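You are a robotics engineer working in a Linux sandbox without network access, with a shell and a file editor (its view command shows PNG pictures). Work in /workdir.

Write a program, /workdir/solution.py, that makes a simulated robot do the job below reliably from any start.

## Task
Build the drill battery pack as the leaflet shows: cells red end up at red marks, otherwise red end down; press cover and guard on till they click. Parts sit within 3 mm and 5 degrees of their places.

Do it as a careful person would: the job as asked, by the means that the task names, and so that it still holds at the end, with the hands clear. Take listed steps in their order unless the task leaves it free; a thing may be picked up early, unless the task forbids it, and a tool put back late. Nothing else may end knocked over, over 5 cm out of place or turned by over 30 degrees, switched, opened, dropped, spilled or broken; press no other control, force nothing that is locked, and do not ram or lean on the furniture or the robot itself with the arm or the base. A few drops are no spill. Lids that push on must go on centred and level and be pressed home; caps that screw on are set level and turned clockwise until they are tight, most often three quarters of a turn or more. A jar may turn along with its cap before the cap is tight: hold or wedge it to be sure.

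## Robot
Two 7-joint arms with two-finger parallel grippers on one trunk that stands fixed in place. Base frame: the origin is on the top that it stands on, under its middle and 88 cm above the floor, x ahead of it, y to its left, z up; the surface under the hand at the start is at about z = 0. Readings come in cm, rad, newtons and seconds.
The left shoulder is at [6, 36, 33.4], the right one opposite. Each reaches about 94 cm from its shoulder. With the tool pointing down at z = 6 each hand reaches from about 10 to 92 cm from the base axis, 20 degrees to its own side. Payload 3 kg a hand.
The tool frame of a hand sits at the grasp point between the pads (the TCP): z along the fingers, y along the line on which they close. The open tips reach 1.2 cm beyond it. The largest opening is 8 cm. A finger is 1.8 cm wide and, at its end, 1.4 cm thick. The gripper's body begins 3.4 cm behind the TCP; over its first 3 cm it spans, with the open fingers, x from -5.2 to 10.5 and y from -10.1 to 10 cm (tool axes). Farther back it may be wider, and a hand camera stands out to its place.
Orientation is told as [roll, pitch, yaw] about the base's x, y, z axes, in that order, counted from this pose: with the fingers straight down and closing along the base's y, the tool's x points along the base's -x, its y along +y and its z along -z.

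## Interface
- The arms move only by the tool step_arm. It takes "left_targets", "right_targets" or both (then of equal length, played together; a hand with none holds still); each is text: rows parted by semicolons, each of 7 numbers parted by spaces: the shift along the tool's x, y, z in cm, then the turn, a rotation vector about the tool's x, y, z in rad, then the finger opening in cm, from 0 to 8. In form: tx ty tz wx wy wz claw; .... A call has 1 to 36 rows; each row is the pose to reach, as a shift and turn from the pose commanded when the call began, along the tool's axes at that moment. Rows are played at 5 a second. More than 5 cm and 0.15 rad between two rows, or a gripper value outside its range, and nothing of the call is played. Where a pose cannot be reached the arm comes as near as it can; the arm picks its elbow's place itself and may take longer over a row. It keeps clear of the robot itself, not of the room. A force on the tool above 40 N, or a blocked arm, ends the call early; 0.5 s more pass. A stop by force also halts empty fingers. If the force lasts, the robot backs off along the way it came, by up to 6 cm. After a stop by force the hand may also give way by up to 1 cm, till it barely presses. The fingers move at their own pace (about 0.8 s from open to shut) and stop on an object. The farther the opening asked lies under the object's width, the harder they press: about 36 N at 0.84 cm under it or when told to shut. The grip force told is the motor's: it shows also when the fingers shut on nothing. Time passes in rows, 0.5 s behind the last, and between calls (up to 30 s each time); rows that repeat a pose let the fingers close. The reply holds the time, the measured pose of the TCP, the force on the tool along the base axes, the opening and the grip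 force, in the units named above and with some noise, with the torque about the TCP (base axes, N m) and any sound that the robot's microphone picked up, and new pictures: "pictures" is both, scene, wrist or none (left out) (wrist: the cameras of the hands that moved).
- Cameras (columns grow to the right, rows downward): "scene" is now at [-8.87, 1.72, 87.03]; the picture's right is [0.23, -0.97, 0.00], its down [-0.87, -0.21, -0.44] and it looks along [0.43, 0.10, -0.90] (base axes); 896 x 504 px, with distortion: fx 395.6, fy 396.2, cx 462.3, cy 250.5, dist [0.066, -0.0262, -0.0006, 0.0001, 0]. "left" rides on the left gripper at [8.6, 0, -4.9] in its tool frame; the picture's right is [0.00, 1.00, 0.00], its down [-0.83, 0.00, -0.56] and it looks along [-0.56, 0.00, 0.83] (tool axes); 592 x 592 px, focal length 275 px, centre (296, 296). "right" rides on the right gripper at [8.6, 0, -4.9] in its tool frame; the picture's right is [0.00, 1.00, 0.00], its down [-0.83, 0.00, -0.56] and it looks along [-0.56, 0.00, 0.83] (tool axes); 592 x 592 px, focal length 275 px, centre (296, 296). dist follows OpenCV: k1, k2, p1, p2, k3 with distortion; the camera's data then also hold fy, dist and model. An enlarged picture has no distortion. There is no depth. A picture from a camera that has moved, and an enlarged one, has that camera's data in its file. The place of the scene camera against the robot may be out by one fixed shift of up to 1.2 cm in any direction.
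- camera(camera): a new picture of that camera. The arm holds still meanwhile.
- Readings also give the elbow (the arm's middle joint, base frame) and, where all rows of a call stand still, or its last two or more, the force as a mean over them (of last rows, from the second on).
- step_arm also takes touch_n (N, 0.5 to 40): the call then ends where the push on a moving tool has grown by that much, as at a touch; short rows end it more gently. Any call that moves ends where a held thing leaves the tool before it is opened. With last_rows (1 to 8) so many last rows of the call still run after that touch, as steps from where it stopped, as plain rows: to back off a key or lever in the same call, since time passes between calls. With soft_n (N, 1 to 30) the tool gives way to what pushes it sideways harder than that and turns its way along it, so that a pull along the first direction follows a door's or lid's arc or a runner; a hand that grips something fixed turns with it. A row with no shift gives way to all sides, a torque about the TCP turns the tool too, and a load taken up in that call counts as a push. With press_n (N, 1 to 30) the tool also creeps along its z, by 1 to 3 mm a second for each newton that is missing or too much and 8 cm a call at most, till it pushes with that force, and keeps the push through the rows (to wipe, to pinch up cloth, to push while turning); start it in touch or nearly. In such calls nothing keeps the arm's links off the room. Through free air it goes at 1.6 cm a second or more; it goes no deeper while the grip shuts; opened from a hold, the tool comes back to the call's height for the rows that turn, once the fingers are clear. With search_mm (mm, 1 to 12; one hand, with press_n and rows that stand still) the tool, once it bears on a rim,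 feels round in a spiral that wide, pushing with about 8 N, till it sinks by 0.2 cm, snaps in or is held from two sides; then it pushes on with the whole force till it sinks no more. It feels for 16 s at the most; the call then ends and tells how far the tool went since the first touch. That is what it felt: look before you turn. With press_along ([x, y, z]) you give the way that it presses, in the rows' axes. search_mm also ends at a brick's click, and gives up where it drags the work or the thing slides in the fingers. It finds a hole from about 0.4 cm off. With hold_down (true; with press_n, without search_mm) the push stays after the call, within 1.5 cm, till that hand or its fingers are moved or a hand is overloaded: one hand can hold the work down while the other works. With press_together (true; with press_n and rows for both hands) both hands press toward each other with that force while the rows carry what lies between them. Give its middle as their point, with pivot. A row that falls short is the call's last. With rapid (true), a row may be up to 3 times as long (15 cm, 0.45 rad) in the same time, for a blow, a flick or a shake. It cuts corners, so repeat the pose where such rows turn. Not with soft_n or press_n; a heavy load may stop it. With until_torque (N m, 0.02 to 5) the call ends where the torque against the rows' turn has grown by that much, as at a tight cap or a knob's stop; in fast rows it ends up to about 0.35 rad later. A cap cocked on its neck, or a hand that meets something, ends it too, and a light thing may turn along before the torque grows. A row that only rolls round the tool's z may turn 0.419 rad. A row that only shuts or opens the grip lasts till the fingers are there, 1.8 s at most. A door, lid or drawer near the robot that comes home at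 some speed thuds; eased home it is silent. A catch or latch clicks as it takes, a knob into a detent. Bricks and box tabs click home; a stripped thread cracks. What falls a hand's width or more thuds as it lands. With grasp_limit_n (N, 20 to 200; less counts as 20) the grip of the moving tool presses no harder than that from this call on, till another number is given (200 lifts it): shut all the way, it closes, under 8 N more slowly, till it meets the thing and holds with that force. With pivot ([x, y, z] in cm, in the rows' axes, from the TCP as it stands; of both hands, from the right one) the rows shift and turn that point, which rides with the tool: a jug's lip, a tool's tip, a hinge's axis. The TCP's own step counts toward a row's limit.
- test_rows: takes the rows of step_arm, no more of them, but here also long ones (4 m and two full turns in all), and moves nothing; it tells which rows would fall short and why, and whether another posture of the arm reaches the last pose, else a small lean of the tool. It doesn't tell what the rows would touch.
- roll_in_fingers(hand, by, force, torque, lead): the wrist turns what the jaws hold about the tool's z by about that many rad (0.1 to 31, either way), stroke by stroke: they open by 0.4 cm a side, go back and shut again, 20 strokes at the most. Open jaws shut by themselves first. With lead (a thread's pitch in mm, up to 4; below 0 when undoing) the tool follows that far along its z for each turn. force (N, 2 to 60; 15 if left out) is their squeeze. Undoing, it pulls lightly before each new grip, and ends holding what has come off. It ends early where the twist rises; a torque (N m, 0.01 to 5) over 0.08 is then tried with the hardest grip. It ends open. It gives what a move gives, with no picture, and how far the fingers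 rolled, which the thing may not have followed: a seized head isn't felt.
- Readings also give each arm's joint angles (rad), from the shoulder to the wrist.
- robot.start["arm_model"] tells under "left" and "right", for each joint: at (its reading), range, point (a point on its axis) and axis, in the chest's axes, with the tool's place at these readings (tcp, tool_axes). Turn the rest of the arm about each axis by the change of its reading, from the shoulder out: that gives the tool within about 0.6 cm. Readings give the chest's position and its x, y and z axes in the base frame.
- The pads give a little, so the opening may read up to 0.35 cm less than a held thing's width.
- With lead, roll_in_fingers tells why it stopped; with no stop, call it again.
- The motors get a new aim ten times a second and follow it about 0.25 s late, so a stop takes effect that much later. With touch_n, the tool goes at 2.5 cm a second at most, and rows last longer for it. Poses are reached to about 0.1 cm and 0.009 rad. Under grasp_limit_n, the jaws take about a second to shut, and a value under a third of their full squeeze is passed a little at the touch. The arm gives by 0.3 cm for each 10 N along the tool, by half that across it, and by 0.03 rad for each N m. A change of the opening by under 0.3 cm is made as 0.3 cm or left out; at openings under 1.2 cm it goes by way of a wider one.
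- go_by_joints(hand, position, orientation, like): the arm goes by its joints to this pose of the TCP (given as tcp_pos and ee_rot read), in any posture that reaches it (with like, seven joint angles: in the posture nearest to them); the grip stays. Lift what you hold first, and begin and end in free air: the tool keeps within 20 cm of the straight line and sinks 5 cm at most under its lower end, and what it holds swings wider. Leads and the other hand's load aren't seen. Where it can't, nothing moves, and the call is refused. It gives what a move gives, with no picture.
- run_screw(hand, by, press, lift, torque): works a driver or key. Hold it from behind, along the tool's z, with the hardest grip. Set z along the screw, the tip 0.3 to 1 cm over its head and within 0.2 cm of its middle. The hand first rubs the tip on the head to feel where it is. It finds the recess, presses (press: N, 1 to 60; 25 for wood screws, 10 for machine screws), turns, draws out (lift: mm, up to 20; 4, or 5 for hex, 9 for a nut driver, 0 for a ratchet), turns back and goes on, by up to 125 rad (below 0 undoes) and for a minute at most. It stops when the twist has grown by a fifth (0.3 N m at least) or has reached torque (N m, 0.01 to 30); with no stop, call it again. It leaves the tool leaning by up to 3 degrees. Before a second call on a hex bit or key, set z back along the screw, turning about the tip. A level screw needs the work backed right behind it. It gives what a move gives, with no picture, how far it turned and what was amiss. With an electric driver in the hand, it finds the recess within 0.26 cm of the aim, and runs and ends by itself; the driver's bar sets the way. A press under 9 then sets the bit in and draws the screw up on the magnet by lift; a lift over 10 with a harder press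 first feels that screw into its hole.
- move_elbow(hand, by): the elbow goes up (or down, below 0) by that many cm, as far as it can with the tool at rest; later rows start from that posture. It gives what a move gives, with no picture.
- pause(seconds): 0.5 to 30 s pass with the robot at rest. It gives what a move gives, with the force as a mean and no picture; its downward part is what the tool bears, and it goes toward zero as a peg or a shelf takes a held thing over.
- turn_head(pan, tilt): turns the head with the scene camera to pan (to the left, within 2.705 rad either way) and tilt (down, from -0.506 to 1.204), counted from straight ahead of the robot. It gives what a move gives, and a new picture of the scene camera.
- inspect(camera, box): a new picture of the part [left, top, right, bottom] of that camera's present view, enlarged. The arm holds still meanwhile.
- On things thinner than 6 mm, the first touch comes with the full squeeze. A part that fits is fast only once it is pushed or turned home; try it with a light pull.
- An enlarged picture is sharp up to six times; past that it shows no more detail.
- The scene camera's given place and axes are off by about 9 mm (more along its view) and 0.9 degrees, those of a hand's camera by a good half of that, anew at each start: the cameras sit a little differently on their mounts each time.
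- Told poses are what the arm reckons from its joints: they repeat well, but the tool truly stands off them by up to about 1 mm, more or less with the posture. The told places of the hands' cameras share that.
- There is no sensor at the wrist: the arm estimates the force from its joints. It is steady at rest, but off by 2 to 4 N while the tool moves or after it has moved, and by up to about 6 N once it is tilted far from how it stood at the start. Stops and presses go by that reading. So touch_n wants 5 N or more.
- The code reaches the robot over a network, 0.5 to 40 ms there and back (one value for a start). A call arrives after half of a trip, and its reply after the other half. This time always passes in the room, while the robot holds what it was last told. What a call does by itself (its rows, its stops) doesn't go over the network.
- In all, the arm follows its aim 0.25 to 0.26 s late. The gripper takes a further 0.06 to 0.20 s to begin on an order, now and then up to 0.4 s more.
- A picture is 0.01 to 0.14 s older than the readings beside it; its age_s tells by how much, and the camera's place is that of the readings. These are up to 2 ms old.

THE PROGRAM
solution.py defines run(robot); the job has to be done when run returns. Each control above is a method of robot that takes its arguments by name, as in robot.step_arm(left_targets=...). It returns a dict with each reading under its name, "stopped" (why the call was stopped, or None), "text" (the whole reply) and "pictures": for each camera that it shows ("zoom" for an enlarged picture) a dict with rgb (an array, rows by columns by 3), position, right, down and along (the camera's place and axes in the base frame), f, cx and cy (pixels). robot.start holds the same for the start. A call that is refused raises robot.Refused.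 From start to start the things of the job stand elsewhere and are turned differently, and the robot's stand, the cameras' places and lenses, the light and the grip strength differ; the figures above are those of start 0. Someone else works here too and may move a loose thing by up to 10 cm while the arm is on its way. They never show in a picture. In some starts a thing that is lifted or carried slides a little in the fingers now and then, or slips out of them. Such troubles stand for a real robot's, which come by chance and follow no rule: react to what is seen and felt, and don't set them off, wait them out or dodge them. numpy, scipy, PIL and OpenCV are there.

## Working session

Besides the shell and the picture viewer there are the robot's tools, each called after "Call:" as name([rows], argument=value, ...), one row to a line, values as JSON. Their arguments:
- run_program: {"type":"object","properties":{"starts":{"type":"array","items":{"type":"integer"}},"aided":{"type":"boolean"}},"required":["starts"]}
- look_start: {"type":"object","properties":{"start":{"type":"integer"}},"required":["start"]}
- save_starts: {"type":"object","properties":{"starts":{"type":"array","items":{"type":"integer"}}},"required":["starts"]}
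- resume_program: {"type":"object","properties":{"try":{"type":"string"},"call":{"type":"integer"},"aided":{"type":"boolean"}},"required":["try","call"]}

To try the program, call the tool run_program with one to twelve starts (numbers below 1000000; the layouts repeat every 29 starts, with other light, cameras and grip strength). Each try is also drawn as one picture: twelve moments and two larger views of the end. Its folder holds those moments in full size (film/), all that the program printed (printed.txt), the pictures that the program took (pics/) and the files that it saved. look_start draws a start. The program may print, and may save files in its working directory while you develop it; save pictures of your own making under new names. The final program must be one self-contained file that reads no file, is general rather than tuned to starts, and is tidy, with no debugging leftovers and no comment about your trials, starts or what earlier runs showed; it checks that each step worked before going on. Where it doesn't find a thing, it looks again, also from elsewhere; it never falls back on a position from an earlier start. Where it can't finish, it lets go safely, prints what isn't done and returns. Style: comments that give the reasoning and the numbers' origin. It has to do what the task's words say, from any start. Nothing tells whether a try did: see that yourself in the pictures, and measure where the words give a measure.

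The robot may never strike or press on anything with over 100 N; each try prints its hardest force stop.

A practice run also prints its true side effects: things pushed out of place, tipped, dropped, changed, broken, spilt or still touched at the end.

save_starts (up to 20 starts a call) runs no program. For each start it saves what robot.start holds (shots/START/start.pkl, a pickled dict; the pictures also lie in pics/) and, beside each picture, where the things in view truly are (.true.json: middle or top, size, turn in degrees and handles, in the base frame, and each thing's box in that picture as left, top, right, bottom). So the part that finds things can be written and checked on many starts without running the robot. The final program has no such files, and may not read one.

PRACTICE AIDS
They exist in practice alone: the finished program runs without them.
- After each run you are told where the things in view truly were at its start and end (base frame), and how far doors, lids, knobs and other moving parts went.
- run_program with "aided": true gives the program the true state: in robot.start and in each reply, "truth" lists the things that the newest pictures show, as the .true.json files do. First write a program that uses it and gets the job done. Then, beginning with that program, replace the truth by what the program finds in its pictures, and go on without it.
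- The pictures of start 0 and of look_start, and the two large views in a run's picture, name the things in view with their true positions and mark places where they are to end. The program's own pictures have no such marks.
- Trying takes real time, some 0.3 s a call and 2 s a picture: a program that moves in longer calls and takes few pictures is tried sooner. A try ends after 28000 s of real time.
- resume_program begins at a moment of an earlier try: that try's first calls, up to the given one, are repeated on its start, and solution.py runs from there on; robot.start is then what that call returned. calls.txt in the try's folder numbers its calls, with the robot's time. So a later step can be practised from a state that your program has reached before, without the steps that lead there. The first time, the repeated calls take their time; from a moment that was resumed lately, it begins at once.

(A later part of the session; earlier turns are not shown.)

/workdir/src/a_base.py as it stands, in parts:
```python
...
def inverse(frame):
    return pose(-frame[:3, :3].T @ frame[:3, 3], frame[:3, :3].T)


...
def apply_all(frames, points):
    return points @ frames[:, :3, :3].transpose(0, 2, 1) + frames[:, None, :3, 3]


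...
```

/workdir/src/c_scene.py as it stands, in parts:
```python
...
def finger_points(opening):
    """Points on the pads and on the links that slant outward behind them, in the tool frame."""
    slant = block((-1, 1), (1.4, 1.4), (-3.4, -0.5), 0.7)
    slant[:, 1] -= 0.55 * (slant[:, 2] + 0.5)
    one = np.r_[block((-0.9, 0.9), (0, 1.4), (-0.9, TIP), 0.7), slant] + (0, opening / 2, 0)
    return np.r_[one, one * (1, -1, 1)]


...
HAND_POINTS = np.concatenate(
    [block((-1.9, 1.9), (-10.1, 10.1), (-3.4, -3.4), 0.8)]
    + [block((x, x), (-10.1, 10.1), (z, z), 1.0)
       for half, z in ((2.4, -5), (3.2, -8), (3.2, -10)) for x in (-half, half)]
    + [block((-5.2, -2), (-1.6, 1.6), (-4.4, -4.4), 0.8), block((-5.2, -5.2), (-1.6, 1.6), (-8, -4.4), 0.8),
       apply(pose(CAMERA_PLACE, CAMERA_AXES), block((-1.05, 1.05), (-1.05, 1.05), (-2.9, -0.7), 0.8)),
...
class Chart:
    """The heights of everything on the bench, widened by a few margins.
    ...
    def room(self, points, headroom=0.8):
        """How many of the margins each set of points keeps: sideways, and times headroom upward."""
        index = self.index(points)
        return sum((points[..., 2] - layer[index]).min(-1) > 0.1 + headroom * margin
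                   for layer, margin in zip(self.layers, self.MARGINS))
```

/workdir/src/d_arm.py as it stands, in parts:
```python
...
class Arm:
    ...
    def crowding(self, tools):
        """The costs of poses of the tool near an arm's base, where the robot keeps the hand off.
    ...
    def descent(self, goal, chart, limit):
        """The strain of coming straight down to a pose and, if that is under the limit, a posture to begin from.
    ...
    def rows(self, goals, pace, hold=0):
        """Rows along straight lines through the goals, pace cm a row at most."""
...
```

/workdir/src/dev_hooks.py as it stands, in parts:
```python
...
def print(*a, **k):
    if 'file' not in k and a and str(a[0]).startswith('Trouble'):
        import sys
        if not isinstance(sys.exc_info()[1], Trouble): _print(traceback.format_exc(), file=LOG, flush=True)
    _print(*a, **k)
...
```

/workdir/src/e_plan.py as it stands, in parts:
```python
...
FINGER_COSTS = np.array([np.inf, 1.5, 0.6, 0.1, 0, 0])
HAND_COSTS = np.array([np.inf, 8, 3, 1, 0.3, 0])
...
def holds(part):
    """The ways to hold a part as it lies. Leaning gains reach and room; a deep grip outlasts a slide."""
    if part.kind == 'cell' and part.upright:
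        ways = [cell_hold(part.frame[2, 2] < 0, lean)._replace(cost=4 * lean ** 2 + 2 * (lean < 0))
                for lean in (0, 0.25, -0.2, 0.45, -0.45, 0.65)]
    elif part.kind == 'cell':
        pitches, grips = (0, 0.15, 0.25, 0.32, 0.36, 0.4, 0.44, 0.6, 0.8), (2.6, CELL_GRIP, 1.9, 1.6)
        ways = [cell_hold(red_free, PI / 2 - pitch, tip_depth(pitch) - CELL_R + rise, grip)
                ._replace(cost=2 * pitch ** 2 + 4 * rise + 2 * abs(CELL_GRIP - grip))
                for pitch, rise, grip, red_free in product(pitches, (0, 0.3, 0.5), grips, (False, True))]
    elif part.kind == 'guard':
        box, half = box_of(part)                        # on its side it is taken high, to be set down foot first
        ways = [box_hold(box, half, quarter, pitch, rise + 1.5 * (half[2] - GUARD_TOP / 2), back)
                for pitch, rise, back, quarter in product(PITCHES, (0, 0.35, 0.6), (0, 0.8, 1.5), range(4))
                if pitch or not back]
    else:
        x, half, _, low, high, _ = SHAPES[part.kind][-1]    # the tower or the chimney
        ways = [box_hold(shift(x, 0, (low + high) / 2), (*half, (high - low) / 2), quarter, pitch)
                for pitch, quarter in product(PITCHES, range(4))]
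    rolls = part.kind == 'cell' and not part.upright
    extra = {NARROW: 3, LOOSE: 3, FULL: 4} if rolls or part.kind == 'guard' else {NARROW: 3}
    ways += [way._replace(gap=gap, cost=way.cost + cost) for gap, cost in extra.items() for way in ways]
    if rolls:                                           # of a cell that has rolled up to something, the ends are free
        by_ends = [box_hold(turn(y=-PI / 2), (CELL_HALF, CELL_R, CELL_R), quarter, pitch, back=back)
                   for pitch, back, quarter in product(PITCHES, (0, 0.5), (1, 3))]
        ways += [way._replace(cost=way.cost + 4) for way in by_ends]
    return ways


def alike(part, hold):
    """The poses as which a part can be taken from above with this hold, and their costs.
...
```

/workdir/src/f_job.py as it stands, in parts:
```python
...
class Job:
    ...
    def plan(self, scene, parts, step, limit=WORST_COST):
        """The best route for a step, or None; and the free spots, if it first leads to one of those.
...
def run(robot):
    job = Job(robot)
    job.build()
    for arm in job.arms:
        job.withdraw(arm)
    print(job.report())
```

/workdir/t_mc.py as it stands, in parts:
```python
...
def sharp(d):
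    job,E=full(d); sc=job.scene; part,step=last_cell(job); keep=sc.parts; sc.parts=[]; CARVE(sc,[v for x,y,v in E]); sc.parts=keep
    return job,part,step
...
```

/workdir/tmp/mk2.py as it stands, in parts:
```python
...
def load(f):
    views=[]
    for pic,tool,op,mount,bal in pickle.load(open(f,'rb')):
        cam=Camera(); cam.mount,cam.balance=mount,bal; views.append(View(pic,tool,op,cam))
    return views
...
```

View /workdir/tmp/a.png

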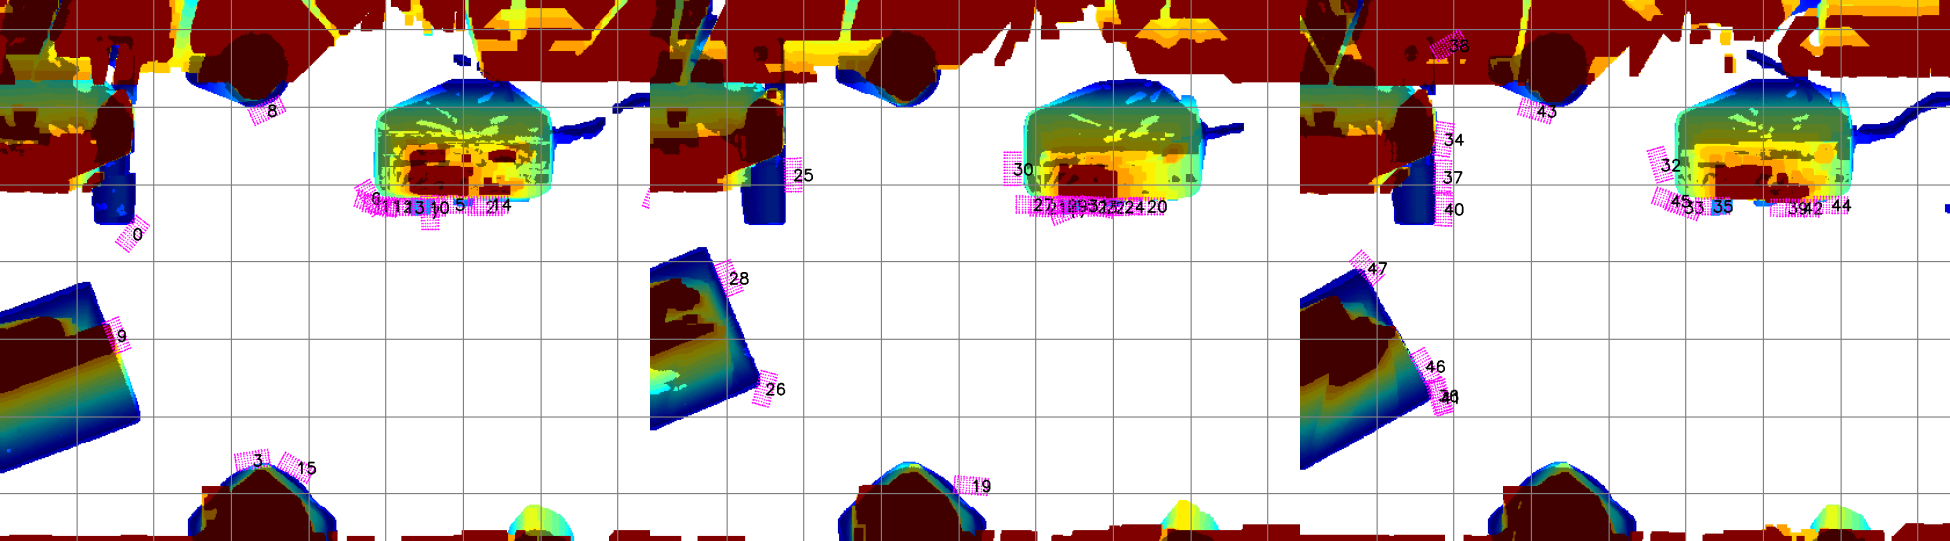

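```bash
cd /workdir && sed -i 's/product(PITCHES, (0, 0.5), (1, 3))/product(PITCHES, (0, 0.5, 1), (1, 3))/' src/e_plan.py && cat > t_mc2.py <<'E'
from t_mc import *
def pieces():
    P=HAND_POINTS; cam=(P[:,0]>3.3)&(P[:,2]>-10); box=(P[:,0]<-1.95)&(abs(P[:,1])<1.7)&(P[:,2]>-8.1)&(P[:,0]!=-2.4)&(P[:,0]!=-3.2); fl=P[:,2]<-10.1
    return dict(cam=P[cam],box=P[box],flange=P[fl],body=P[~cam&~box&~fl])
def why(sc,part,arms,top=3):
    ch=Chart(sc); rows=[]; PC=pieces()
    for h in holds(part):
        if h.width<4: continue
        fr,ex=alike(part,h); tools=np.array(fr)@inverse(h.frame)
        f=ch.room(apply_all(tools,finger_points(h.opening)),0); R={n:ch.room(apply_all(tools,p)) for n,p in PC.items()}
        for k in range(len(tools)):
            r=[int(R[n][k]) for n in PC]
            rows.append((h.cost+ex[k]+min(FINGER_COSTS[f[k]],20)+min(HAND_COSTS[min(r)],20)+10*sum(x==0 for x in r),h,tools[k],f[k],r,ex[k]))
    rows.sort(key=lambda r:r[0])
    for c,h,t,f,r,ex in rows[:top]:
        out=['%s cr %.1f ds %.1f'%(a.side[0],a.crowding(t[None])[0],a.descent(t,ch,30)[0]) for a in arms]
        print('  %.1f hold %.1f'%(c,h.cost),t[:3,3].round(1),'z',t[:3,2].round(2),'x',t[:3,0].round(1),'fing',f,dict(zip(PC,r)),' | '.join(out))
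cases=pickle.load(open('tmp/cases.pkl','rb'))
for k in (351,306):
    fr=[f for kd,f in pickle.load(open(f'tmp/st/start{k}/state.pkl','rb'))['parts'] if kd=='cell']; cases.append((f'runs/048_start{k}',max(fr,key=lambda f:f[0,3])))
cur=None
for i in map(int,sys.argv[1:]):
    d,fr=cases[i]
    if d!=cur: job,part,step=sharp(d); cur=d
    part.frame=fr; print(i,fr[:2,3].round(1),fr[:2,2].round(1)); why(job.scene,part,job.arms)
E
time python t_mc2.py 2 8 9 48 49 26 28 30 32 34 43 46 47
```

```text
2 [47.   7.1] [ 0. -1.]
  64.8 hold 4.8 [46.9  7.1  1.7] z [ 0.51  0.01 -0.86] x [0.9 0.  0.5] fing 0 {'cam': 0, 'box': 5, 'flange': 3, 'body': 0} r cr 0.0 ds inf | l cr 0.0 ds inf
  65.7 hold 5.7 [47.   7.1  1.7] z [ 0.61  0.01 -0.8 ] x [0.8 0.  0.6] fing 0 {'cam': 0, 'box': 4, 'flange': 4, 'body': 0} r cr 0.0 ds inf | l cr 0.0 ds inf
  65.7 hold 5.7 [46.9  7.1  1.7] z [ 0.67  0.01 -0.75] x [0.7 0.  0.7] fing 0 {'cam': 0, 'box': 3, 'flange': 3, 'body': 0} r cr 0.0 ds inf | l cr 0.0 ds inf
8 [59.4 35.3] [ 0.4 -0.9]
  10.9 hold 7.3 [58.5 34.9  1.6] z [ 0.46  0.21 -0.86] x [-0.8 -0.4 -0.5] fing 2 {'cam': 3, 'box': 2, 'flange': 5, 'body': 3} r cr 0.0 ds inf | l cr 0.0 ds 2.4
  11.2 hold 7.6 [58.5 34.9  1.7] z [ 0.46  0.21 -0.86] x [-0.8 -0.4 -0.5] fing 2 {'cam': 3, 'box': 2, 'flange': 5, 'body': 3} r cr 0.0 ds inf | l cr 0.0 ds 2.5
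  36.3 hold 5.7 [59.  35.1  1.6] z [ 0.38  0.18 -0.91] x [-0.8 -0.4 -0.4] fing 2 {'cam': 5, 'box': 0, 'flange': 1, 'body': 4} r cr 0.0 ds inf | l cr 0.0 ds inf
9 [30.4 54.7] [0.9 0.4]
  38.8 hold 7.3 [30.7 53.7  1.6] z [-0.19  0.47 -0.86] x [-0.3  0.8  0.5] fing 1 {'cam': 0, 'box': 4, 'flange': 3, 'body': 4} r cr 0.1 ds inf | l cr 2.2 ds inf
  47.4 hold 6.8 [30.7 53.8  1.6] z [-0.12  0.3  -0.95] x [-0.4  0.9  0.3] fing 2 {'cam': 0, 'box': 5, 'flange': 0, 'body': 2} r cr 4.5 ds inf | l cr 2.6 ds inf
  47.4 hold 6.8 [30.7 53.8  1.6] z [-0.09  0.23 -0.97] x [ 0.4 -0.9 -0.2] fing 2 {'cam': 5, 'box': 0, 'flange': 0, 'body': 1} r cr 8.5 ds inf | l cr 2.4 ds inf
48 [58.7 38.7] [0.4 0.9]
  9.2 hold 7.6 [57.8 39.   1.7] z [ 0.47 -0.19 -0.86] x [-0.8  0.3 -0.5] fing 2 {'cam': 3, 'box': 3, 'flange': 5, 'body': 4} r cr 0.0 ds inf | l cr 0.0 ds 2.5
  9.7 hold 6.1 [58.2 38.9  1.6] z [ 0.47 -0.19 -0.86] x [-0.8  0.3 -0.5] fing 2 {'cam': 3, 'box': 2, 'flange': 5, 'body': 4} r cr 0.0 ds inf | l cr 0.0 ds 2.5
  10.0 hold 6.4 [58.2 38.9  1.7] z [ 0.47 -0.19 -0.86] x [-0.8  0.3 -0.5] fing 2 {'cam': 3, 'box': 2, 'flange': 5, 'body': 4} r cr 0.0 ds inf | l cr 0.0 ds 2.5
49 [52.1 50.7] [ 0.9 -0.5]
  25.8 hold 4.8 [52.1 50.6  1.7] z [ 0.24  0.44 -0.86] x [-0.4 -0.8 -0.5] fing 0 {'cam': 3, 'box': 3, 'flange': 5, 'body': 3} r cr 0.0 ds inf | l cr 0.0 ds 2.9
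  27.1 hold 6.1 [51.9 50.2  1.7] z [ 0.21  0.38 -0.9 ] x [-0.4 -0.8 -0.4] fing 0 {'cam': 5, 'box': 3, 'flange': 4, 'body': 3} r cr 0.0 ds inf | l cr 0.0 ds 2.9
  27.1 hold 6.1 [51.9 50.2  1.7] z [ 0.24  0.44 -0.86] x [-0.4 -0.8 -0.5] fing 0 {'cam': 3, 'box': 3, 'flange': 5, 'body': 3} r cr 0.0 ds inf | l cr 0.0 ds 3.0
26 [23.5 54.9] [ 1.  -0.3]
  5.4 hold 4.5 [23.5 54.9  1.7] z [ 0.11  0.4  -0.91] x [-0.2 -0.9 -0.4] fing 2 {'cam': 4, 'box': 4, 'flange': 5, 'body': 4} r cr 131.4 ds inf | l cr 80.2 ds inf
  5.8 hold 4.2 [23.5 54.9  1.6] z [ 0.08  0.31 -0.95] x [-0.2 -0.9 -0.3] fing 2 {'cam': 5, 'box': 3, 'flange': 5, 'body': 4} r cr 124.1 ds inf | l cr 63.3 ds inf
  6.1 hold 4.5 [23.5 54.9  1.7] z [ 0.09  0.33 -0.94] x [-0.2 -0.9 -0.3] fing 2 {'cam': 5, 'box': 3, 'flange': 5, 'body': 4} r cr 125.2 ds inf | l cr 66.2 ds inf
28 [37.8 59.6] [0.9 0.4]
  11.2 hold 7.6 [38.1 58.7  1.7] z [-0.19  0.47 -0.86] x [ 0.3 -0.8 -0.5] fing 2 {'cam': 2, 'box': 3, 'flange': 4, 'body': 2} r cr 0.0 ds inf | l cr 0.0 ds 3.5
  15.9 hold 7.3 [38.2 58.7  1.6] z [-0.19  0.47 -0.86] x [ 0.3 -0.8 -0.5] fing 2 {'cam': 1, 'box': 3, 'flange': 5, 'body': 2} r cr 0.0 ds inf | l cr 0.0 ds 3.5
  17.4 hold 8.8 [38.1 58.7  1.7] z [-0.26  0.63 -0.73] x [-0.3  0.7  0.7] fing 2 {'cam': 1, 'box': 4, 'flange': 5, 'body': 1} r cr 0.0 ds inf | l cr 0.0 ds inf
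30 [51.9 22.9] [-1. -0.]
  17.4 hold 8.8 [51.9 24.   1.7] z [ 0.   -0.74 -0.67] x [ 0.  -0.7  0.7] fing 2 {'cam': 1, 'box': 3, 'flange': 3, 'body': 3} r cr 0.0 ds inf | l cr 0.0 ds 0.4
  36.1 hold 5.5 [51.9 23.5  1.6] z [ 0.   -0.32 -0.95] x [ 0.  -0.9  0.3] fing 2 {'cam': 0, 'box': 5, 'flange': 3, 'body': 3} r cr 0.0 ds inf | l cr 0.0 ds inf
  36.1 hold 5.5 [51.9 23.5  1.6] z [ 0.   -0.32 -0.95] x [-0.   0.9 -0.3] fing 2 {'cam': 5, 'box': 0, 'flange': 3, 'body': 3} r cr 0.0 ds inf | l cr 0.0 ds inf
32 [52.4 23.2] [-1.  -0.3]
  15.9 hold 7.3 [52.1 24.2  1.6] z [ 0.14 -0.48 -0.86] x [-0.2  0.8 -0.5] fing 2 {'cam': 3, 'box': 1, 'flange': 5, 'body': 4} r cr 0.0 ds inf | l cr 0.0 ds 0.4
  17.4 hold 8.8 [52.1 24.2  1.7] z [ 0.21 -0.71 -0.67] x [ 0.2 -0.6  0.7] fing 2 {'cam': 1, 'box': 3, 'flange': 5, 'body': 4} r cr 0.0 ds inf | l cr 0.0 ds 1.1
  36.1 hold 5.5 [52.3 23.7  1.6] z [ 0.07 -0.24 -0.97] x [ 0.3 -0.9  0.2] fing 2 {'cam': 0, 'box': 5, 'flange': 2, 'body': 2} r cr 0.0 ds inf | l cr 0.0 ds inf
34 [55.7 51.3] [ 1.  -0.1]
  57.4 hold 6.8 [55.6 50.3  1.7] z [ 0.02  0.17 -0.99] x [0.1 1.  0.2] fing 2 {'cam': 0, 'box': 5, 'flange': 0, 'body': 0} r cr 0.0 ds inf | l cr 0.0 ds inf
  57.4 hold 6.8 [55.6 50.3  1.7] z [ 0.02  0.17 -0.99] x [-0.1 -1.  -0.2] fing 2 {'cam': 5, 'box': 0, 'flange': 0, 'body': 0} r cr 0.0 ds inf | l cr 0.0 ds inf
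  58.2 hold 6.8 [55.6 50.3  1.6] z [ 0.04  0.24 -0.97] x [0.1 1.  0.2] fing 1 {'cam': 0, 'box': 5, 'flange': 0, 'body': 0} r cr 0.0 ds inf | l cr 0.0 ds inf
43 [59.4 39.3] [-0.3 -1. ]
  10.9 hold 7.3 [58.4 39.6  1.6] z [ 0.48 -0.14 -0.86] x [-0.8  0.2 -0.5] fing 2 {'cam': 3, 'box': 2, 'flange': 5, 'body': 4} r cr 0.0 ds inf | l cr 0.0 ds 2.5
  11.2 hold 7.6 [58.4 39.6  1.7] z [ 0.48 -0.14 -0.86] x [-0.8  0.2 -0.5] fing 2 {'cam': 3, 'box': 2, 'flange': 5, 'body': 4} r cr 0.0 ds inf | l cr 0.0 ds 2.5
  36.3 hold 5.7 [58.9 39.4  1.6] z [ 0.4  -0.12 -0.91] x [-0.9  0.3 -0.4] fing 2 {'cam': 5, 'box': 0, 'flange': 1, 'body': 3} r cr 0.0 ds inf | l cr 0.0 ds inf
46 [26.4 53.7] [0.9 0.5]
  11.8 hold 8.2 [26.9 52.7  1.7] z [-0.32  0.58 -0.75] x [-0.4  0.7  0.7] fing 2 {'cam': 2, 'box': 2, 'flange': 5, 'body': 5} r cr 0.0 ds inf | l cr 7.1 ds 7.4
  12.3 hold 8.8 [26.9 52.8  1.7] z [-0.33  0.6  -0.73] x [-0.4  0.6  0.7] fing 2 {'cam': 2, 'box': 2, 'flange': 5, 'body': 5} r cr 0.0 ds inf | l cr 6.8 ds 16.1
  30.5 hold 7.5 [26.6 53.2  1.7] z [-0.33  0.6  -0.73] x [-0.4  0.6  0.7] fing 0 {'cam': 2, 'box': 2, 'flange': 5, 'body': 5} r cr 0.0 ds inf | l cr 7.4 ds 5.0
47 [39.1 61.1] [0.7 0.7]
  47.4 hold 6.8 [39.7 60.4  1.7] z [-0.12  0.12 -0.99] x [ 0.7 -0.7 -0.2] fing 2 {'cam': 1, 'box': 3, 'flange': 0, 'body': 0} r cr 0.0 ds inf | l cr 0.0 ds 3.4
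  54.6 hold 4.0 [39.1 61.1  1.4] z [-0.  0. -1.] x [ 0.7 -0.7 -0. ] fing 2 {'cam': 4, 'box': 0, 'flange': 0, 'body': 0} r cr 1.0 ds inf | l cr 0.0 ds inf
  54.6 hold 4.0 [39.1 61.1  1.4] z [-0.05  0.06 -1.  ] x [ 0.7 -0.7 -0.1] fing 2 {'cam': 2, 'box': 0, 'flange': 0, 'body': 0} r cr 0.0 ds inf | l cr 0.0 ds inf
real	0m11.634s
user	0m12.302s
sys	0m1.188s
```

```bash
cd /workdir && cat > t_prof.py <<'E'
from t_mc import *
import cProfile,pstats
cases=pickle.load(open('tmp/cases.pkl','rb')); d,fr=cases[int(sys.argv[1])]
job,part,step=sharp(d); part.frame=fr
cProfile.run('print(job.plan(job.scene,[part],step)[0] is not None)','tmp/prof'); pstats.Stats('tmp/prof').sort_stats('cumtime').print_stats(14)
E
python t_prof.py 3 | cut -c1-150 | tail -22; sed -n '/    def glide(self, arm/,/    def park/p' src/f_job.py; sed -n '/def descent/,/def can_glide/p' src/d_arm.py | head -50
```

```text
         7313323 function calls in 53.995 seconds

   Ordered by: cumulative time
   List reduced from 193 to 14 due to restriction <14>

   ncalls  tottime  percall  cumtime  percall filename:lineno(function)
        1    0.000    0.000   54.002   54.002 {built-in method builtins.exec}
        1    0.000    0.000   54.001   54.001 <string>:1(<module>)
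        1    0.002    0.002   54.001   54.001 <string>:555(plan)
        2    0.251    0.125   53.591   26.795 <string>:1283(best_route)
     5502    0.686    0.000   48.886    0.009 <string>:1230(best_stand)
     7128    0.054    0.000   32.933    0.005 <string>:1290(place_for)
     2442    0.142    0.000   21.786    0.009 <string>:959(descent)
     8248    0.279    0.000   20.639    0.003 <string>:950(posture)
     5490    0.102    0.000   16.371    0.003 <string>:1206(stand_costs)
     8248    4.407    0.001   15.230    0.002 <string>:888(postures)
    12865    0.108    0.000   14.195    0.001 <string>:804(room)
    12865    0.266    0.000    9.747    0.001 {built-in method builtins.sum}
    77190    8.661    0.000    9.482    0.000 <string>:807(<genexpr>)
     5494    2.946    0.001    9.349    0.002 <string>:931(crowding)


    def glide(self, arm, *goals, **options):
        arrived = arm.glide(*goals, **options)
        self.check_load(arm)
        return arrived

    def check_load(self, arm):
        if arm.load and arm.opening < arm.hold.width - 0.7:
            part, arm.load = arm.load, None
            raise Lost(f'the {part.kind} slipped out of the {arm.side} hand')

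    def outfit(self, arm):
        """Points on a hand and on its load, which may have slid, in the tool frame."""
        if not arm.load:
            return np.r_[HAND_POINTS, finger_points(arm.grip)]
        load = apply(arm.hold.frame, skin(arm.load.kind, 0.8))
        return np.r_[HAND_POINTS, finger_points(arm.hold.width), load + (0, 0, 1.5)]

    def way_up(self, arm, height):
        """The poses by which a hand gets to a height: up over the parts, away from the bases, and on."""
        low, porch = max(arm.aim[2, 3], CLEAR), arm.porch(arm.aim)
        return at_height(arm.aim, low), at_height(porch, low), at_height(porch, max(low, height))

    def swing_over(self, arm, goal, joints=None):
        """Lifts the hand and swings it above the goal at the lowest clear height; returns whether there is one."""
        other, points = self.other(arm), self.outfit(arm)
        chart = Chart(self.scene, [arm.load, other.load]) if self.scene else None
        beside = cKDTree(apply(other.tool, self.outfit(other)))

        def clear(first, last, needed):
            path = np.linspace(first, last, 3 + int(14 * abs(last - first).max()))
            tools = arm.forward(path)[0]
            swept = apply_all(tools, points)
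            under_way = np.linalg.norm(tools[:, None, :2, 3] - tools[[0, -1], :2, 3], axis=2).min(1) > 12
            if chart:
                links = arm.link_points(path)
                if needed < 4:                          # at a pinch only the machines count, not all that is unseen
                    links[links[..., 0] < FAR_SIDE - 10, 2] = np.inf
                free = chart.room(links) > 0            # the links may start too near to something, but must leave it
                if chart.room(swept).min() < needed or not free[free.argmax():].all():
                    return False
            return (not (swept[under_way, :, 0] > FAR_SIDE).any()
                    and beside.query(swept.reshape(-1, 3), distance_upper_bound=2)[0].min() > 2)

        refused, low, porch = set(), max(goal[2, 3], CLEAR), arm.porch(goal)
        for needed, height in product((4, 2), (CLEAR, 22, 30, 40)):
            way, end = self.way_up(arm, height), at_height(porch, max(low, height))
            rising = length(way[-1] - arm.aim) > 0.3
            first, last = arm.posture(way[-1], arm.joints) if rising else arm.joints, arm.posture(end, joints)
            if first is None or last is None or height in refused or not clear(first, last, needed):
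                continue
            if rising and not arm.can_glide(*way):
                continue
            arm.parked = False
            if rising and not self.glide(arm, *way, pace=4):
                raise Trouble(f'the {arm.side} hand was stopped on its way up')
            if not clear(arm.joints, last, needed):     # the arm has chosen another posture than was foreseen
                continue
            arrived = arm.swing(end, last)
            self.check_load(arm)
            if arrived and length(porch - goal) > 0.3:
                arrived = self.glide(arm, at_height(porch, low), at_height(goal, low))
            if arrived:
                return True
            if arrived is not None:
                raise (Lost if arm.reply['stopped'] else Trouble)(f'the {arm.side} hand did not get where it was sent')
            refused.add(height)
        return False

    def slant_up(self, arm):
        """Rises aslant, in the clearest direction, where the robot's own body bars the way straight up."""
        if not self.scene or arm.can_glide(*self.way_up(arm, 30)):
            return
        chart, points = Chart(self.scene, [arm.load]), self.outfit(arm)
        ends = [shift(*6 * way[:2, 0], rise) @ arm.aim for rise in (8, 3) for way in spun(np.eye(4), 8)]
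        rooms = [chart.room(apply_all(np.linspace(arm.aim, end, 9)[1:], points), 0).min() for end in ends]
        for room, end in sorted(zip(rooms, ends), key=lambda pair: -pair[0]):
            if room and arm.can_glide(end, at_height(end, max(30, end[2, 3]))):
                self.glide(arm, end, pace=1, touch_n=TOUCH)
                return

    def detours(self, arm, goal, joints):
        """Takes the hand, step by step, to places from which a swing to the goal may be clear.

        Where one swing would go too wide, it does its turning close to the robot, and it comes and goes to
        places near the machines from the front.
        """
        hub = 34, 0.45 * arm.pivots[0, 1], 38
        before, after = ([(pose((36, tool[1, 3], 30), tool[:3, :3]), posture)] * int(tool[0, 3] > 40)
                         for tool, posture in ((arm.aim, arm.joints), (goal, joints)))
        for stop in (*before, (pose(hub, arm.aim[:3, :3]), arm.joints), (pose(hub, goal[:3, :3]), joints),
                     *after, (pose(hub, DOWN), None)):
            yield self.swing_over(arm, *stop)
        self.slant_up(arm)                              # a straight line stays narrow, and ends in a better place
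        yield self.glide(arm, *self.way_up(arm, 30), pose(hub, arm.aim[:3, :3]))
        yield arm.untwist()

    def travel(self, arm, goal, joints=None):
        """Brings the hand above the goal."""
        if not (self.swing_over(arm, goal, joints)
                or any(self.swing_over(arm, goal, joints) for _ in self.detours(arm, goal, joints))):
            raise Trouble(f'the {arm.side} hand has no clear way')

    def park(self, arm):
    def descent(self, goal, chart, limit):
        """The strain of coming straight down to a pose and, if that is under the limit, a posture to begin from.

        The way can be harder on the arm than its end. The arm follows it with the least motion, so
        it cannot be counted on to flip its wrist over, or to turn any joint by over 0.8 rad in 7 cm.
        """
        above = [shift(z=rise) @ tool for rise, tool in ((7, goal), (14, goal), (25, self.porch(goal)))]
        line = [self.posture(goal, self.posture(above[0]), chart)]
        for tool in above[:3 if goal[2, 3] < 20 else 1]:
            if line[-1] is not None and self.strain(np.array(line)).max() < limit:
                line.append(self.posture(tool, line[-1]))
        if line[-1] is None:
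            return np.inf, None
        strain = self.strain(np.array(line)).max() + (3 * max(abs(np.diff(line, axis=0)).max(initial=0) - 0.8, 0)) ** 2
        return strain, line[len(line) // 2] if strain < limit else None

    def link_points(self, joints):
        """Points under and beside the wrist, the housing behind the hand and the forearm, for a batch of postures."""
        tools, pivots, axes = self.forward(joints)
        elbow, wrist, flange = pivots[:, 3], pivots[:, 4], pivots[:, 6]
        middles = [flange, flange - 12 * tools[:, :3, 2], wrist, wrist + 6 * axes[:, 5], wrist - 6 * axes[:, 5]]
        middles += [wrist + share * (elbow - wrist) for share in (0.25, 0.5, 0.75)]
        return (np.stack(middles, 1)[:, :, None] + LINK_SKIN).reshape(len(joints), -1, 3)

    # -- moves

    def rows(self, goals, pace, hold=0):
        """Rows along straight lines through the goals, pace cm a row at most."""
        poses, last = [], self.aim
        for goal in goals:
            way = between(last, goal)
            count = max(1, int(np.ceil(max(length(way[:3]) / pace, length(way[3:]) / 0.13))))
            poses += [last @ step(way * (k + 1) / count) for k in range(count)]
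            last = goal
        return poses + [last] * hold

    def text(self, poses):
        return {self.side + '_targets': ';'.join(' '.join('%.4f' % v for v in (*between(self.aim, row), self.grip))
                                                 for row in poses)}

    def can_glide(self, *goals):
```

```bash
cd /workdir && sed -n 1,122p src/c_scene.py; sed -n 140,237p src/c_scene.py; sed -n 1,40p src/f_job.py
```

```text
# ---------------------------------------------------------------- finding the parts

CORNER, EXTENT = np.array([4.0, -46.0]), np.array([70.0, 116.0])    # the stretch of bench that the arms work on
FAR_SIDE = 54                       # behind this x stand tall machines with levers, so swings stay short of it
COUNTS = {'cover': 1, 'plate': 1, 'guard': 1, 'cell': 10}
VOXEL = 0.3                         # fine enough to tell two cells apart that touch
HOLLOW = 1.25                       # rim over middle in brightness: 1 on the guard's closed side, 1.5 on its open one
# The turns with which a part can rest flat, each as well as its flipped twin.
RESTS = {'cell': [(0, 0, 0), (PI / 2, 0, 0)], 'guard': [(0, 0, 0), (PI / 2, 0, 0), (0, PI / 2, 0)],
         'plate': [(0, 0, 0)], 'cover': [(0, 0, 0)]}
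# The spread of a fit in which a part may only slide and turn on its ground.
RESTING = [0.5, 0.5, 0.03, 0.004, 0.004, 0.15]


class Part:
    def __init__(self, kind, frame):
        self.kind, self.frame = kind, frame

    @property
    def upright(self):
        return abs(self.frame[2, 2]) > 0.97


def probes(kind, grow):
    """A few rings of points round a part's main body, this far outside its walls."""
    _, half, radius, low, high, _ = SHAPES[kind][0]
    heights = np.linspace(low + 0.2 * (high - low), high - 0.1, 2 if high - low < 2 else 3)
    return np.concatenate([rounded_box((0, 0), np.add(half, grow), max(radius + grow, 0), z, '', 0.6 * half[1])[0]
                           for z in heights])


def middle(kind):
    """The middle of a part's main body, in its frame."""
    return shift(z=np.mean(SHAPES[kind][0][3:5]))


def find_lumps(masks, size):
    """The spots up to 9 over the bench at which the views' masks agree on a thing of this half size, and how well.

    A part is a small lump of its colour. Larger things of that colour fill its surroundings too.
    """
    shape = tuple(int(n) for n in EXTENT / VOXEL)
    sums = np.zeros((*shape, int(9 / VOXEL), 2), np.float32)
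    for view, mask in masks.items():
        image = np.dstack([mask * view.open_part(), view.open_part()])
        for level in range(sums.shape[2]):
            sums[:, :, level] += view.to_grid(image, CORNER, VOXEL, shape, level * VOXEL)
    volume = sums[..., 0] / np.maximum(sums[..., 1], 2)     # one view alone proves nothing
    lumps = (ndimage.uniform_filter(volume, (int(1.4 * size[1] / VOXEL),) * 2 + (5,))
             - 0.8 * ndimage.uniform_filter(volume, int((2 * size[0] + 2.4) / VOXEL)))
    return np.argwhere(lumps > 0.3) * VOXEL + (*CORNER, 0), lumps[lumps > 0.3]


def contrast(masks, bodies, width):
    """How much more of the views' masks lies this far inside the silhouettes of convex point sets than outside."""
    ways, total = np.array([way[:2, 0] for way in spun(np.eye(4), 12)]).T, 0
    for view, mask in masks.items():
        spots = view.project(bodies)
        corners = np.take_along_axis(spots, (spots @ ways).argmax(1)[..., None], 1)
        outline = np.concatenate([corners, (corners + np.roll(corners, 1, 1)) / 2], 1)
        distance = length(view.frame[:3, 3] - bodies[0, 0])
        out = unit(outline - outline.mean(1, keepdims=True)) * width * view.focal / distance
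        total += (sample(mask, outline - out) - 0.7 * sample(mask, outline + out)).mean(1)
    return total


def shown(views, points, colour):
    """The share of these points that have the colour, in the views that hold them."""
    return np.concatenate([view.read(view.layer(colour), points) for view in views] + [[0]]).mean()


def ring(radius, z):
    return rounded_box((0, 0), (radius, radius), radius, z, '')[0]


def flipped(kind, frame):
    return frame @ middle(kind) @ turn(x=PI) @ inverse(middle(kind))


def redness(views, frame):
    """How red the end of a cell looks that its z points to."""
    return shown(views, apply(frame, ring(0.85, CELL_HALF - 0.3)), 'red')


def hollowness(views, frame):
    """How much brighter than its middle the rim of the guard's underside looks, or None if no view shows that side."""
    rim, within = (apply(frame, rounded_box((0, 0), np.subtract(GUARD_HALF, inset), 0.1, 0, '')[0])
                   for inset in (0.15, 0.6))
    ratios = [np.median(view.colours(view.project(rim))[:, 0]) / np.median(view.colours(view.project(within))[:, 0] + 1)
              for view in views if unit(view.frame[:3, 3] - frame[:3, 3]) @ frame[:3, 2] < -0.35]
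    return np.median(ratios) if ratios else None


def right_way(views, kind, frame):
    """A pose or its flipped twin, so that z points to a cell's red end, or to the guard's closed side."""
    upper, lower = sorted((frame, flipped(kind, frame)), key=lambda each: -each[2, 2])
    if kind == 'cell':                                  # of a standing cell only the upper end is sure to show
        return upper if redness(views, upper) > (0.4 if upper[2, 2] > 0.7 else redness(views, lower)) else lower
    if kind == 'guard':
        return max((upper, lower), key=lambda each: hollowness(views, each) or HOLLOW)
    return upper


def bare_wood(view, on_board, bench, board):
    """Where a picture shows the bench or the board, given their hues.

    Shade, glare and warm sunlight only scale a hue: the bench's by 0.75 to 2.1. Paper stays under 0.7.
    """
    hue = view.hue()

    def like(reference, low, high):
        scale = hue @ reference / (reference @ reference)
        return (scale > low) & (scale < high) & (np.linalg.norm(hue - scale[..., None] * reference, axis=2) < 0.06)

    return like(bench, 0.72, 2.1) | on_board & like(board, 0.7, 1.22)


class Scene:
    """What is known of the bench: the case, the loose parts, and a height map of all other things."""

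        """The height under which a part's outline is hidden: cells stand in the tray's pockets."""
        return TRAY[2] + 0.4 if part.kind == 'cell' and part.upright and self.inside(TRAY, part.frame[:3, 3]) else -9

    def guess_pose(self, masks, kind, place, rest):
        """A rough pose for a part near a place, by a random search that narrows round by round.

        It rests flat in the given way, or with no rest given, anyhow and at any height.
        """
        random, prism, count = np.random.default_rng(0), SHAPES[kind][0], 200 if rest else 1000
        size, body = prism[1][0], apply(inverse(middle(kind)), hull_points(prism, np.eye(4))[::3])
        turns = (Rotation.from_rotvec(np.outer(random.uniform(-PI, PI, count), (0, 0, 1)))
                 * Rotation.from_rotvec(np.resize(rest or RESTS[kind], (count, 3))))
        places = place + random.normal(size=(count, 3)) * 0.3 * size
        frames = np.tile(np.eye(4), (count, 1, 1))
        # Standing or leaning, a cell may be down in a pocket.
        grounds = [BOARD] + [CASE] * bool(rest) + [TRAY] * bool(rest and (kind != 'cell' or any(rest)))
        for noise in (0.6, 0.45, 0.3, 0.2, 0.15, 0.1):
            jolts = random.normal(size=(2, count, 3)) * noise
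            turns = Rotation.from_rotvec(jolts[0] / size * (not rest, not rest, 1)) * turns
            frames[:, :3, :3], frames[:, :3, 3] = turns.as_matrix(), places + jolts[1]
            bodies = apply_all(frames, body)
            under = np.max([ground[2] * self.inside(ground, bodies, -0.3) for ground in grounds], 0)
            gaps = (bodies[..., 2] - under).min(1)
            frames[:, 2, 3] -= gaps if rest else np.minimum(gaps, 0)
            scores = contrast(masks, apply_all(frames, body), noise + 0.1)
            scores[np.linalg.norm(frames[:, :2, 3] - place[:2], axis=1) > 0.6 * size + 1] = 0   # that is a neighbour
            best = np.resize(np.argsort(-scores)[:count // 15], count)
            turns, places = turns[best], frames[best, :3, 3]
        return frames[best[0]] @ inverse(middle(kind))

    def settle(self, masks, kind, place):
        """Fits a part near a place. Returns the pose and the share of its outline that was found.

        A guess may be turned by a half or a quarter. Resting flat is preferred to leaning.
        """
        masks = {view: mask for view, mask in masks.items() if view.shows(view.project(place))}
        views, best = list(masks), (None, -1)
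        for rest in RESTS[kind] + [None]:
            if best[1] > (0.7 if rest else 0.78):
                continue
            needed = best[1] + 0.1 * (not rest)
            guess = right_way(views, kind, self.guess_pose(masks, kind, place, rest))
            for start in [guess] if kind == 'cell' else [guess, guess @ turn(z=PI / 2 if kind == 'guard' else PI)]:
                frame, share = fit_part(views, kind, start, RESTING if rest else [0.8] * 3 + [0.3] * 3,
                                        (0.7, 0.5, 0.35, 0.2, 0.12), floor=self.floor(Part(kind, start)))
                if share > max(needed, best[1]):
                    best = frame, share
        # Some corner of a larger thing may well match the outline in two views, but not in more.
        return right_way(views, kind, best[0]) if kind == 'guard' else best[0], best[1] - 0.2 * (len(views) < 3)

    def refit(self, view, part):
        """Fits a known part to one close view; what rests flat keeps its height."""
        flat = abs(part.frame[2, :3]).max() > 0.9998 or part.kind == 'cell' and abs(part.frame[2, 2]) < 0.02
        spread = RESTING if flat else [0.4, 0.4, 0.12, 0.04, 0.04, 0.1]
        best = part.frame, 0.0
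        for x, y in ((0, 0), (0.8, 0), (-0.8, 0), (0, 0.8), (0, -0.8)):     # a fit only draws in from 0.6
            if best[1] < 0.7:
                fit = fit_part([view], part.kind, shift(x, y) @ part.frame, spread, (0.6, 0.3, 0.15, 0.1),
                               floor=self.floor(part))
                best = max(best, fit, key=lambda each: each[1])
        return best

    def find(self, views, kind, count):
        """Adds up to count parts of this kind that the views show, the surest first."""
        if count <= 0:
            return
        _, size, _, _, _, colour = SHAPES[kind][0]
        marks = apply(self.case, block((-7, 7), (-1.1, 1.1), (0, 0), 20))       # their red and white are no cell's
        masks = {view: np.where(view.region(marks), view.layer('green'), view.layer(colour)) if kind == 'cell'
                 else view.layer(colour) for view in views}
        places, lumps = find_lumps(masks, size)

        def explain(frame):
            body, local = skin(kind, 0.8), apply(inverse(frame), places)
            lumps[((local > body.min(0) - 0.6) & (local < body.max(0) + 0.6)).all(-1)] = 0

        known, fits = [part.frame for part in [*self.parts, *self.packed.values()] if part.kind == kind], []
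        for frame in known:
            explain(frame)
        for _ in range(count + 12):
            if not lumps.any() or sum(share > 0.7 for _, share in fits) == count:
                break
            place = places[lumps.argmax()]
            lumps[np.linalg.norm((places - place) * (1, 1, 0.5), axis=-1) < size[1] + 0.3] = 0
            if kind == 'cell' and shown(views, place + probes(kind, 0) - (0, 0, 1.5), 'green') < 0.02:
                continue
            frame, share = self.settle(masks, kind, place)
            if kind == 'cell' and not (redness(views, frame) > 0.3 if frame[2, 2] > -0.7 else
                                       shown(views, apply(frame, ring(0.4, -CELL_HALF)), 'grey') > 0.4):
                continue                                # it shows neither its red end nor the contact on the other
            # By chance 0.3 of an outline lies on edges. Of a true one 0.8 does, or less where something hides it.
            new = all(length(frame[:3, 3] - other[:3, 3]) > 1.9 for other in known)
            if new and share > (0.45 if kind == 'cell' else 0.6):
                fits.append((frame, share))
                known.append(frame)
                explain(frame)
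        self.parts += [Part(kind, frame) for frame, _ in sorted(fits, key=lambda fit: -fit[1])[:count]]



# ---------------------------------------------------------------- the job

# Heights of the parts' frames in the finished pack, over the case's top face.
SEATS = {'cell': 0.15, 'plate': 2.3, 'cover': -1.1, 'guard': 6.1}
# How far over its seat a part is measured in the hand: clear of the pack even if it has slid and tipped.
HOVERS = {'cell': 6, 'plate': 5, 'cover': 11, 'guard': 3}
# A part that stops higher than this over its seat has caught on a rim.
CAUGHT = {'cell': 0.5, 'plate': 0.35, 'cover': 0.9, 'guard': 0.9}
TOUCH = 8                           # N; the force reading wanders by up to 4 N while the tool moves
CLEAR = 16                          # at this height the hand is over all parts, and still under the shoulders

# Where the hands look from: x and y from the case's middle, z, yaw, pitch. Close-ups of the case
# from three sides calibrate the camera; wide views from both long sides of the board show the parts,
# and slanting ones from its two ends show how high the things behind it are.
FIRST_LOOKS = {'left': [(38, 19, 28, 0, 0.4), (38, 5, 34, 0, 0.4), (38, 32, 38, 0, 0.4)],
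               'right': [(36, 2, 30, 0, 0.3), (36, -15, 34, 0, 0.3), (36, 20, 34, 0, 0.3)]}
CLOSE_UPS = {'left': [(9, -5, 17, 0, 0.5), (6, -6, 20, -PI / 2, 0), (7, -3, 20, -PI, 0)],
             'right': [(6, -7, 14, 0, 0.6), (3.6, 0.4, 16, PI / 2, 0), (-0.8, 0, 16, PI, 0)]}
WIDE_VIEWS = {'left': [(13, 24, 34, -PI, 0.1), (10, 34, 38, -0.7 * PI, 0.2), (8, 28, 36, 0, 0.4), (1, 27, 46, 0, 0.45)],
              'right': [(13, 13, 30, PI, 0.1), (11.5, -5, 30, PI, 0), (10, -26, 30, 0.8 * PI, 0), (0, -22, 38, 0, 0.45),
                        (-2, 8, 38, 0, 0.45)]}
TOP_VIEW = (6, 0, 20, 0, 0.6)       # at this pitch the camera looks straight down


class Lost(Trouble):
    """A part is not where it was thought to be."""


class Job:
    def __init__(self, robot):
        self.robot = robot
        self.arms = self.right, self.left = Arm(robot, 'right'), Arm(robot, 'left')
        self.scene, self.red_up = None, {}              # red_up tells each pocket's mark, by (column, row)
        self.avoid = []                                 # the stands at which something went wrong
        self.unclicked = []                             # parts that are in place but have not clicked

    def other(self, arm):
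        return self.left if arm is self.right else self.right
```

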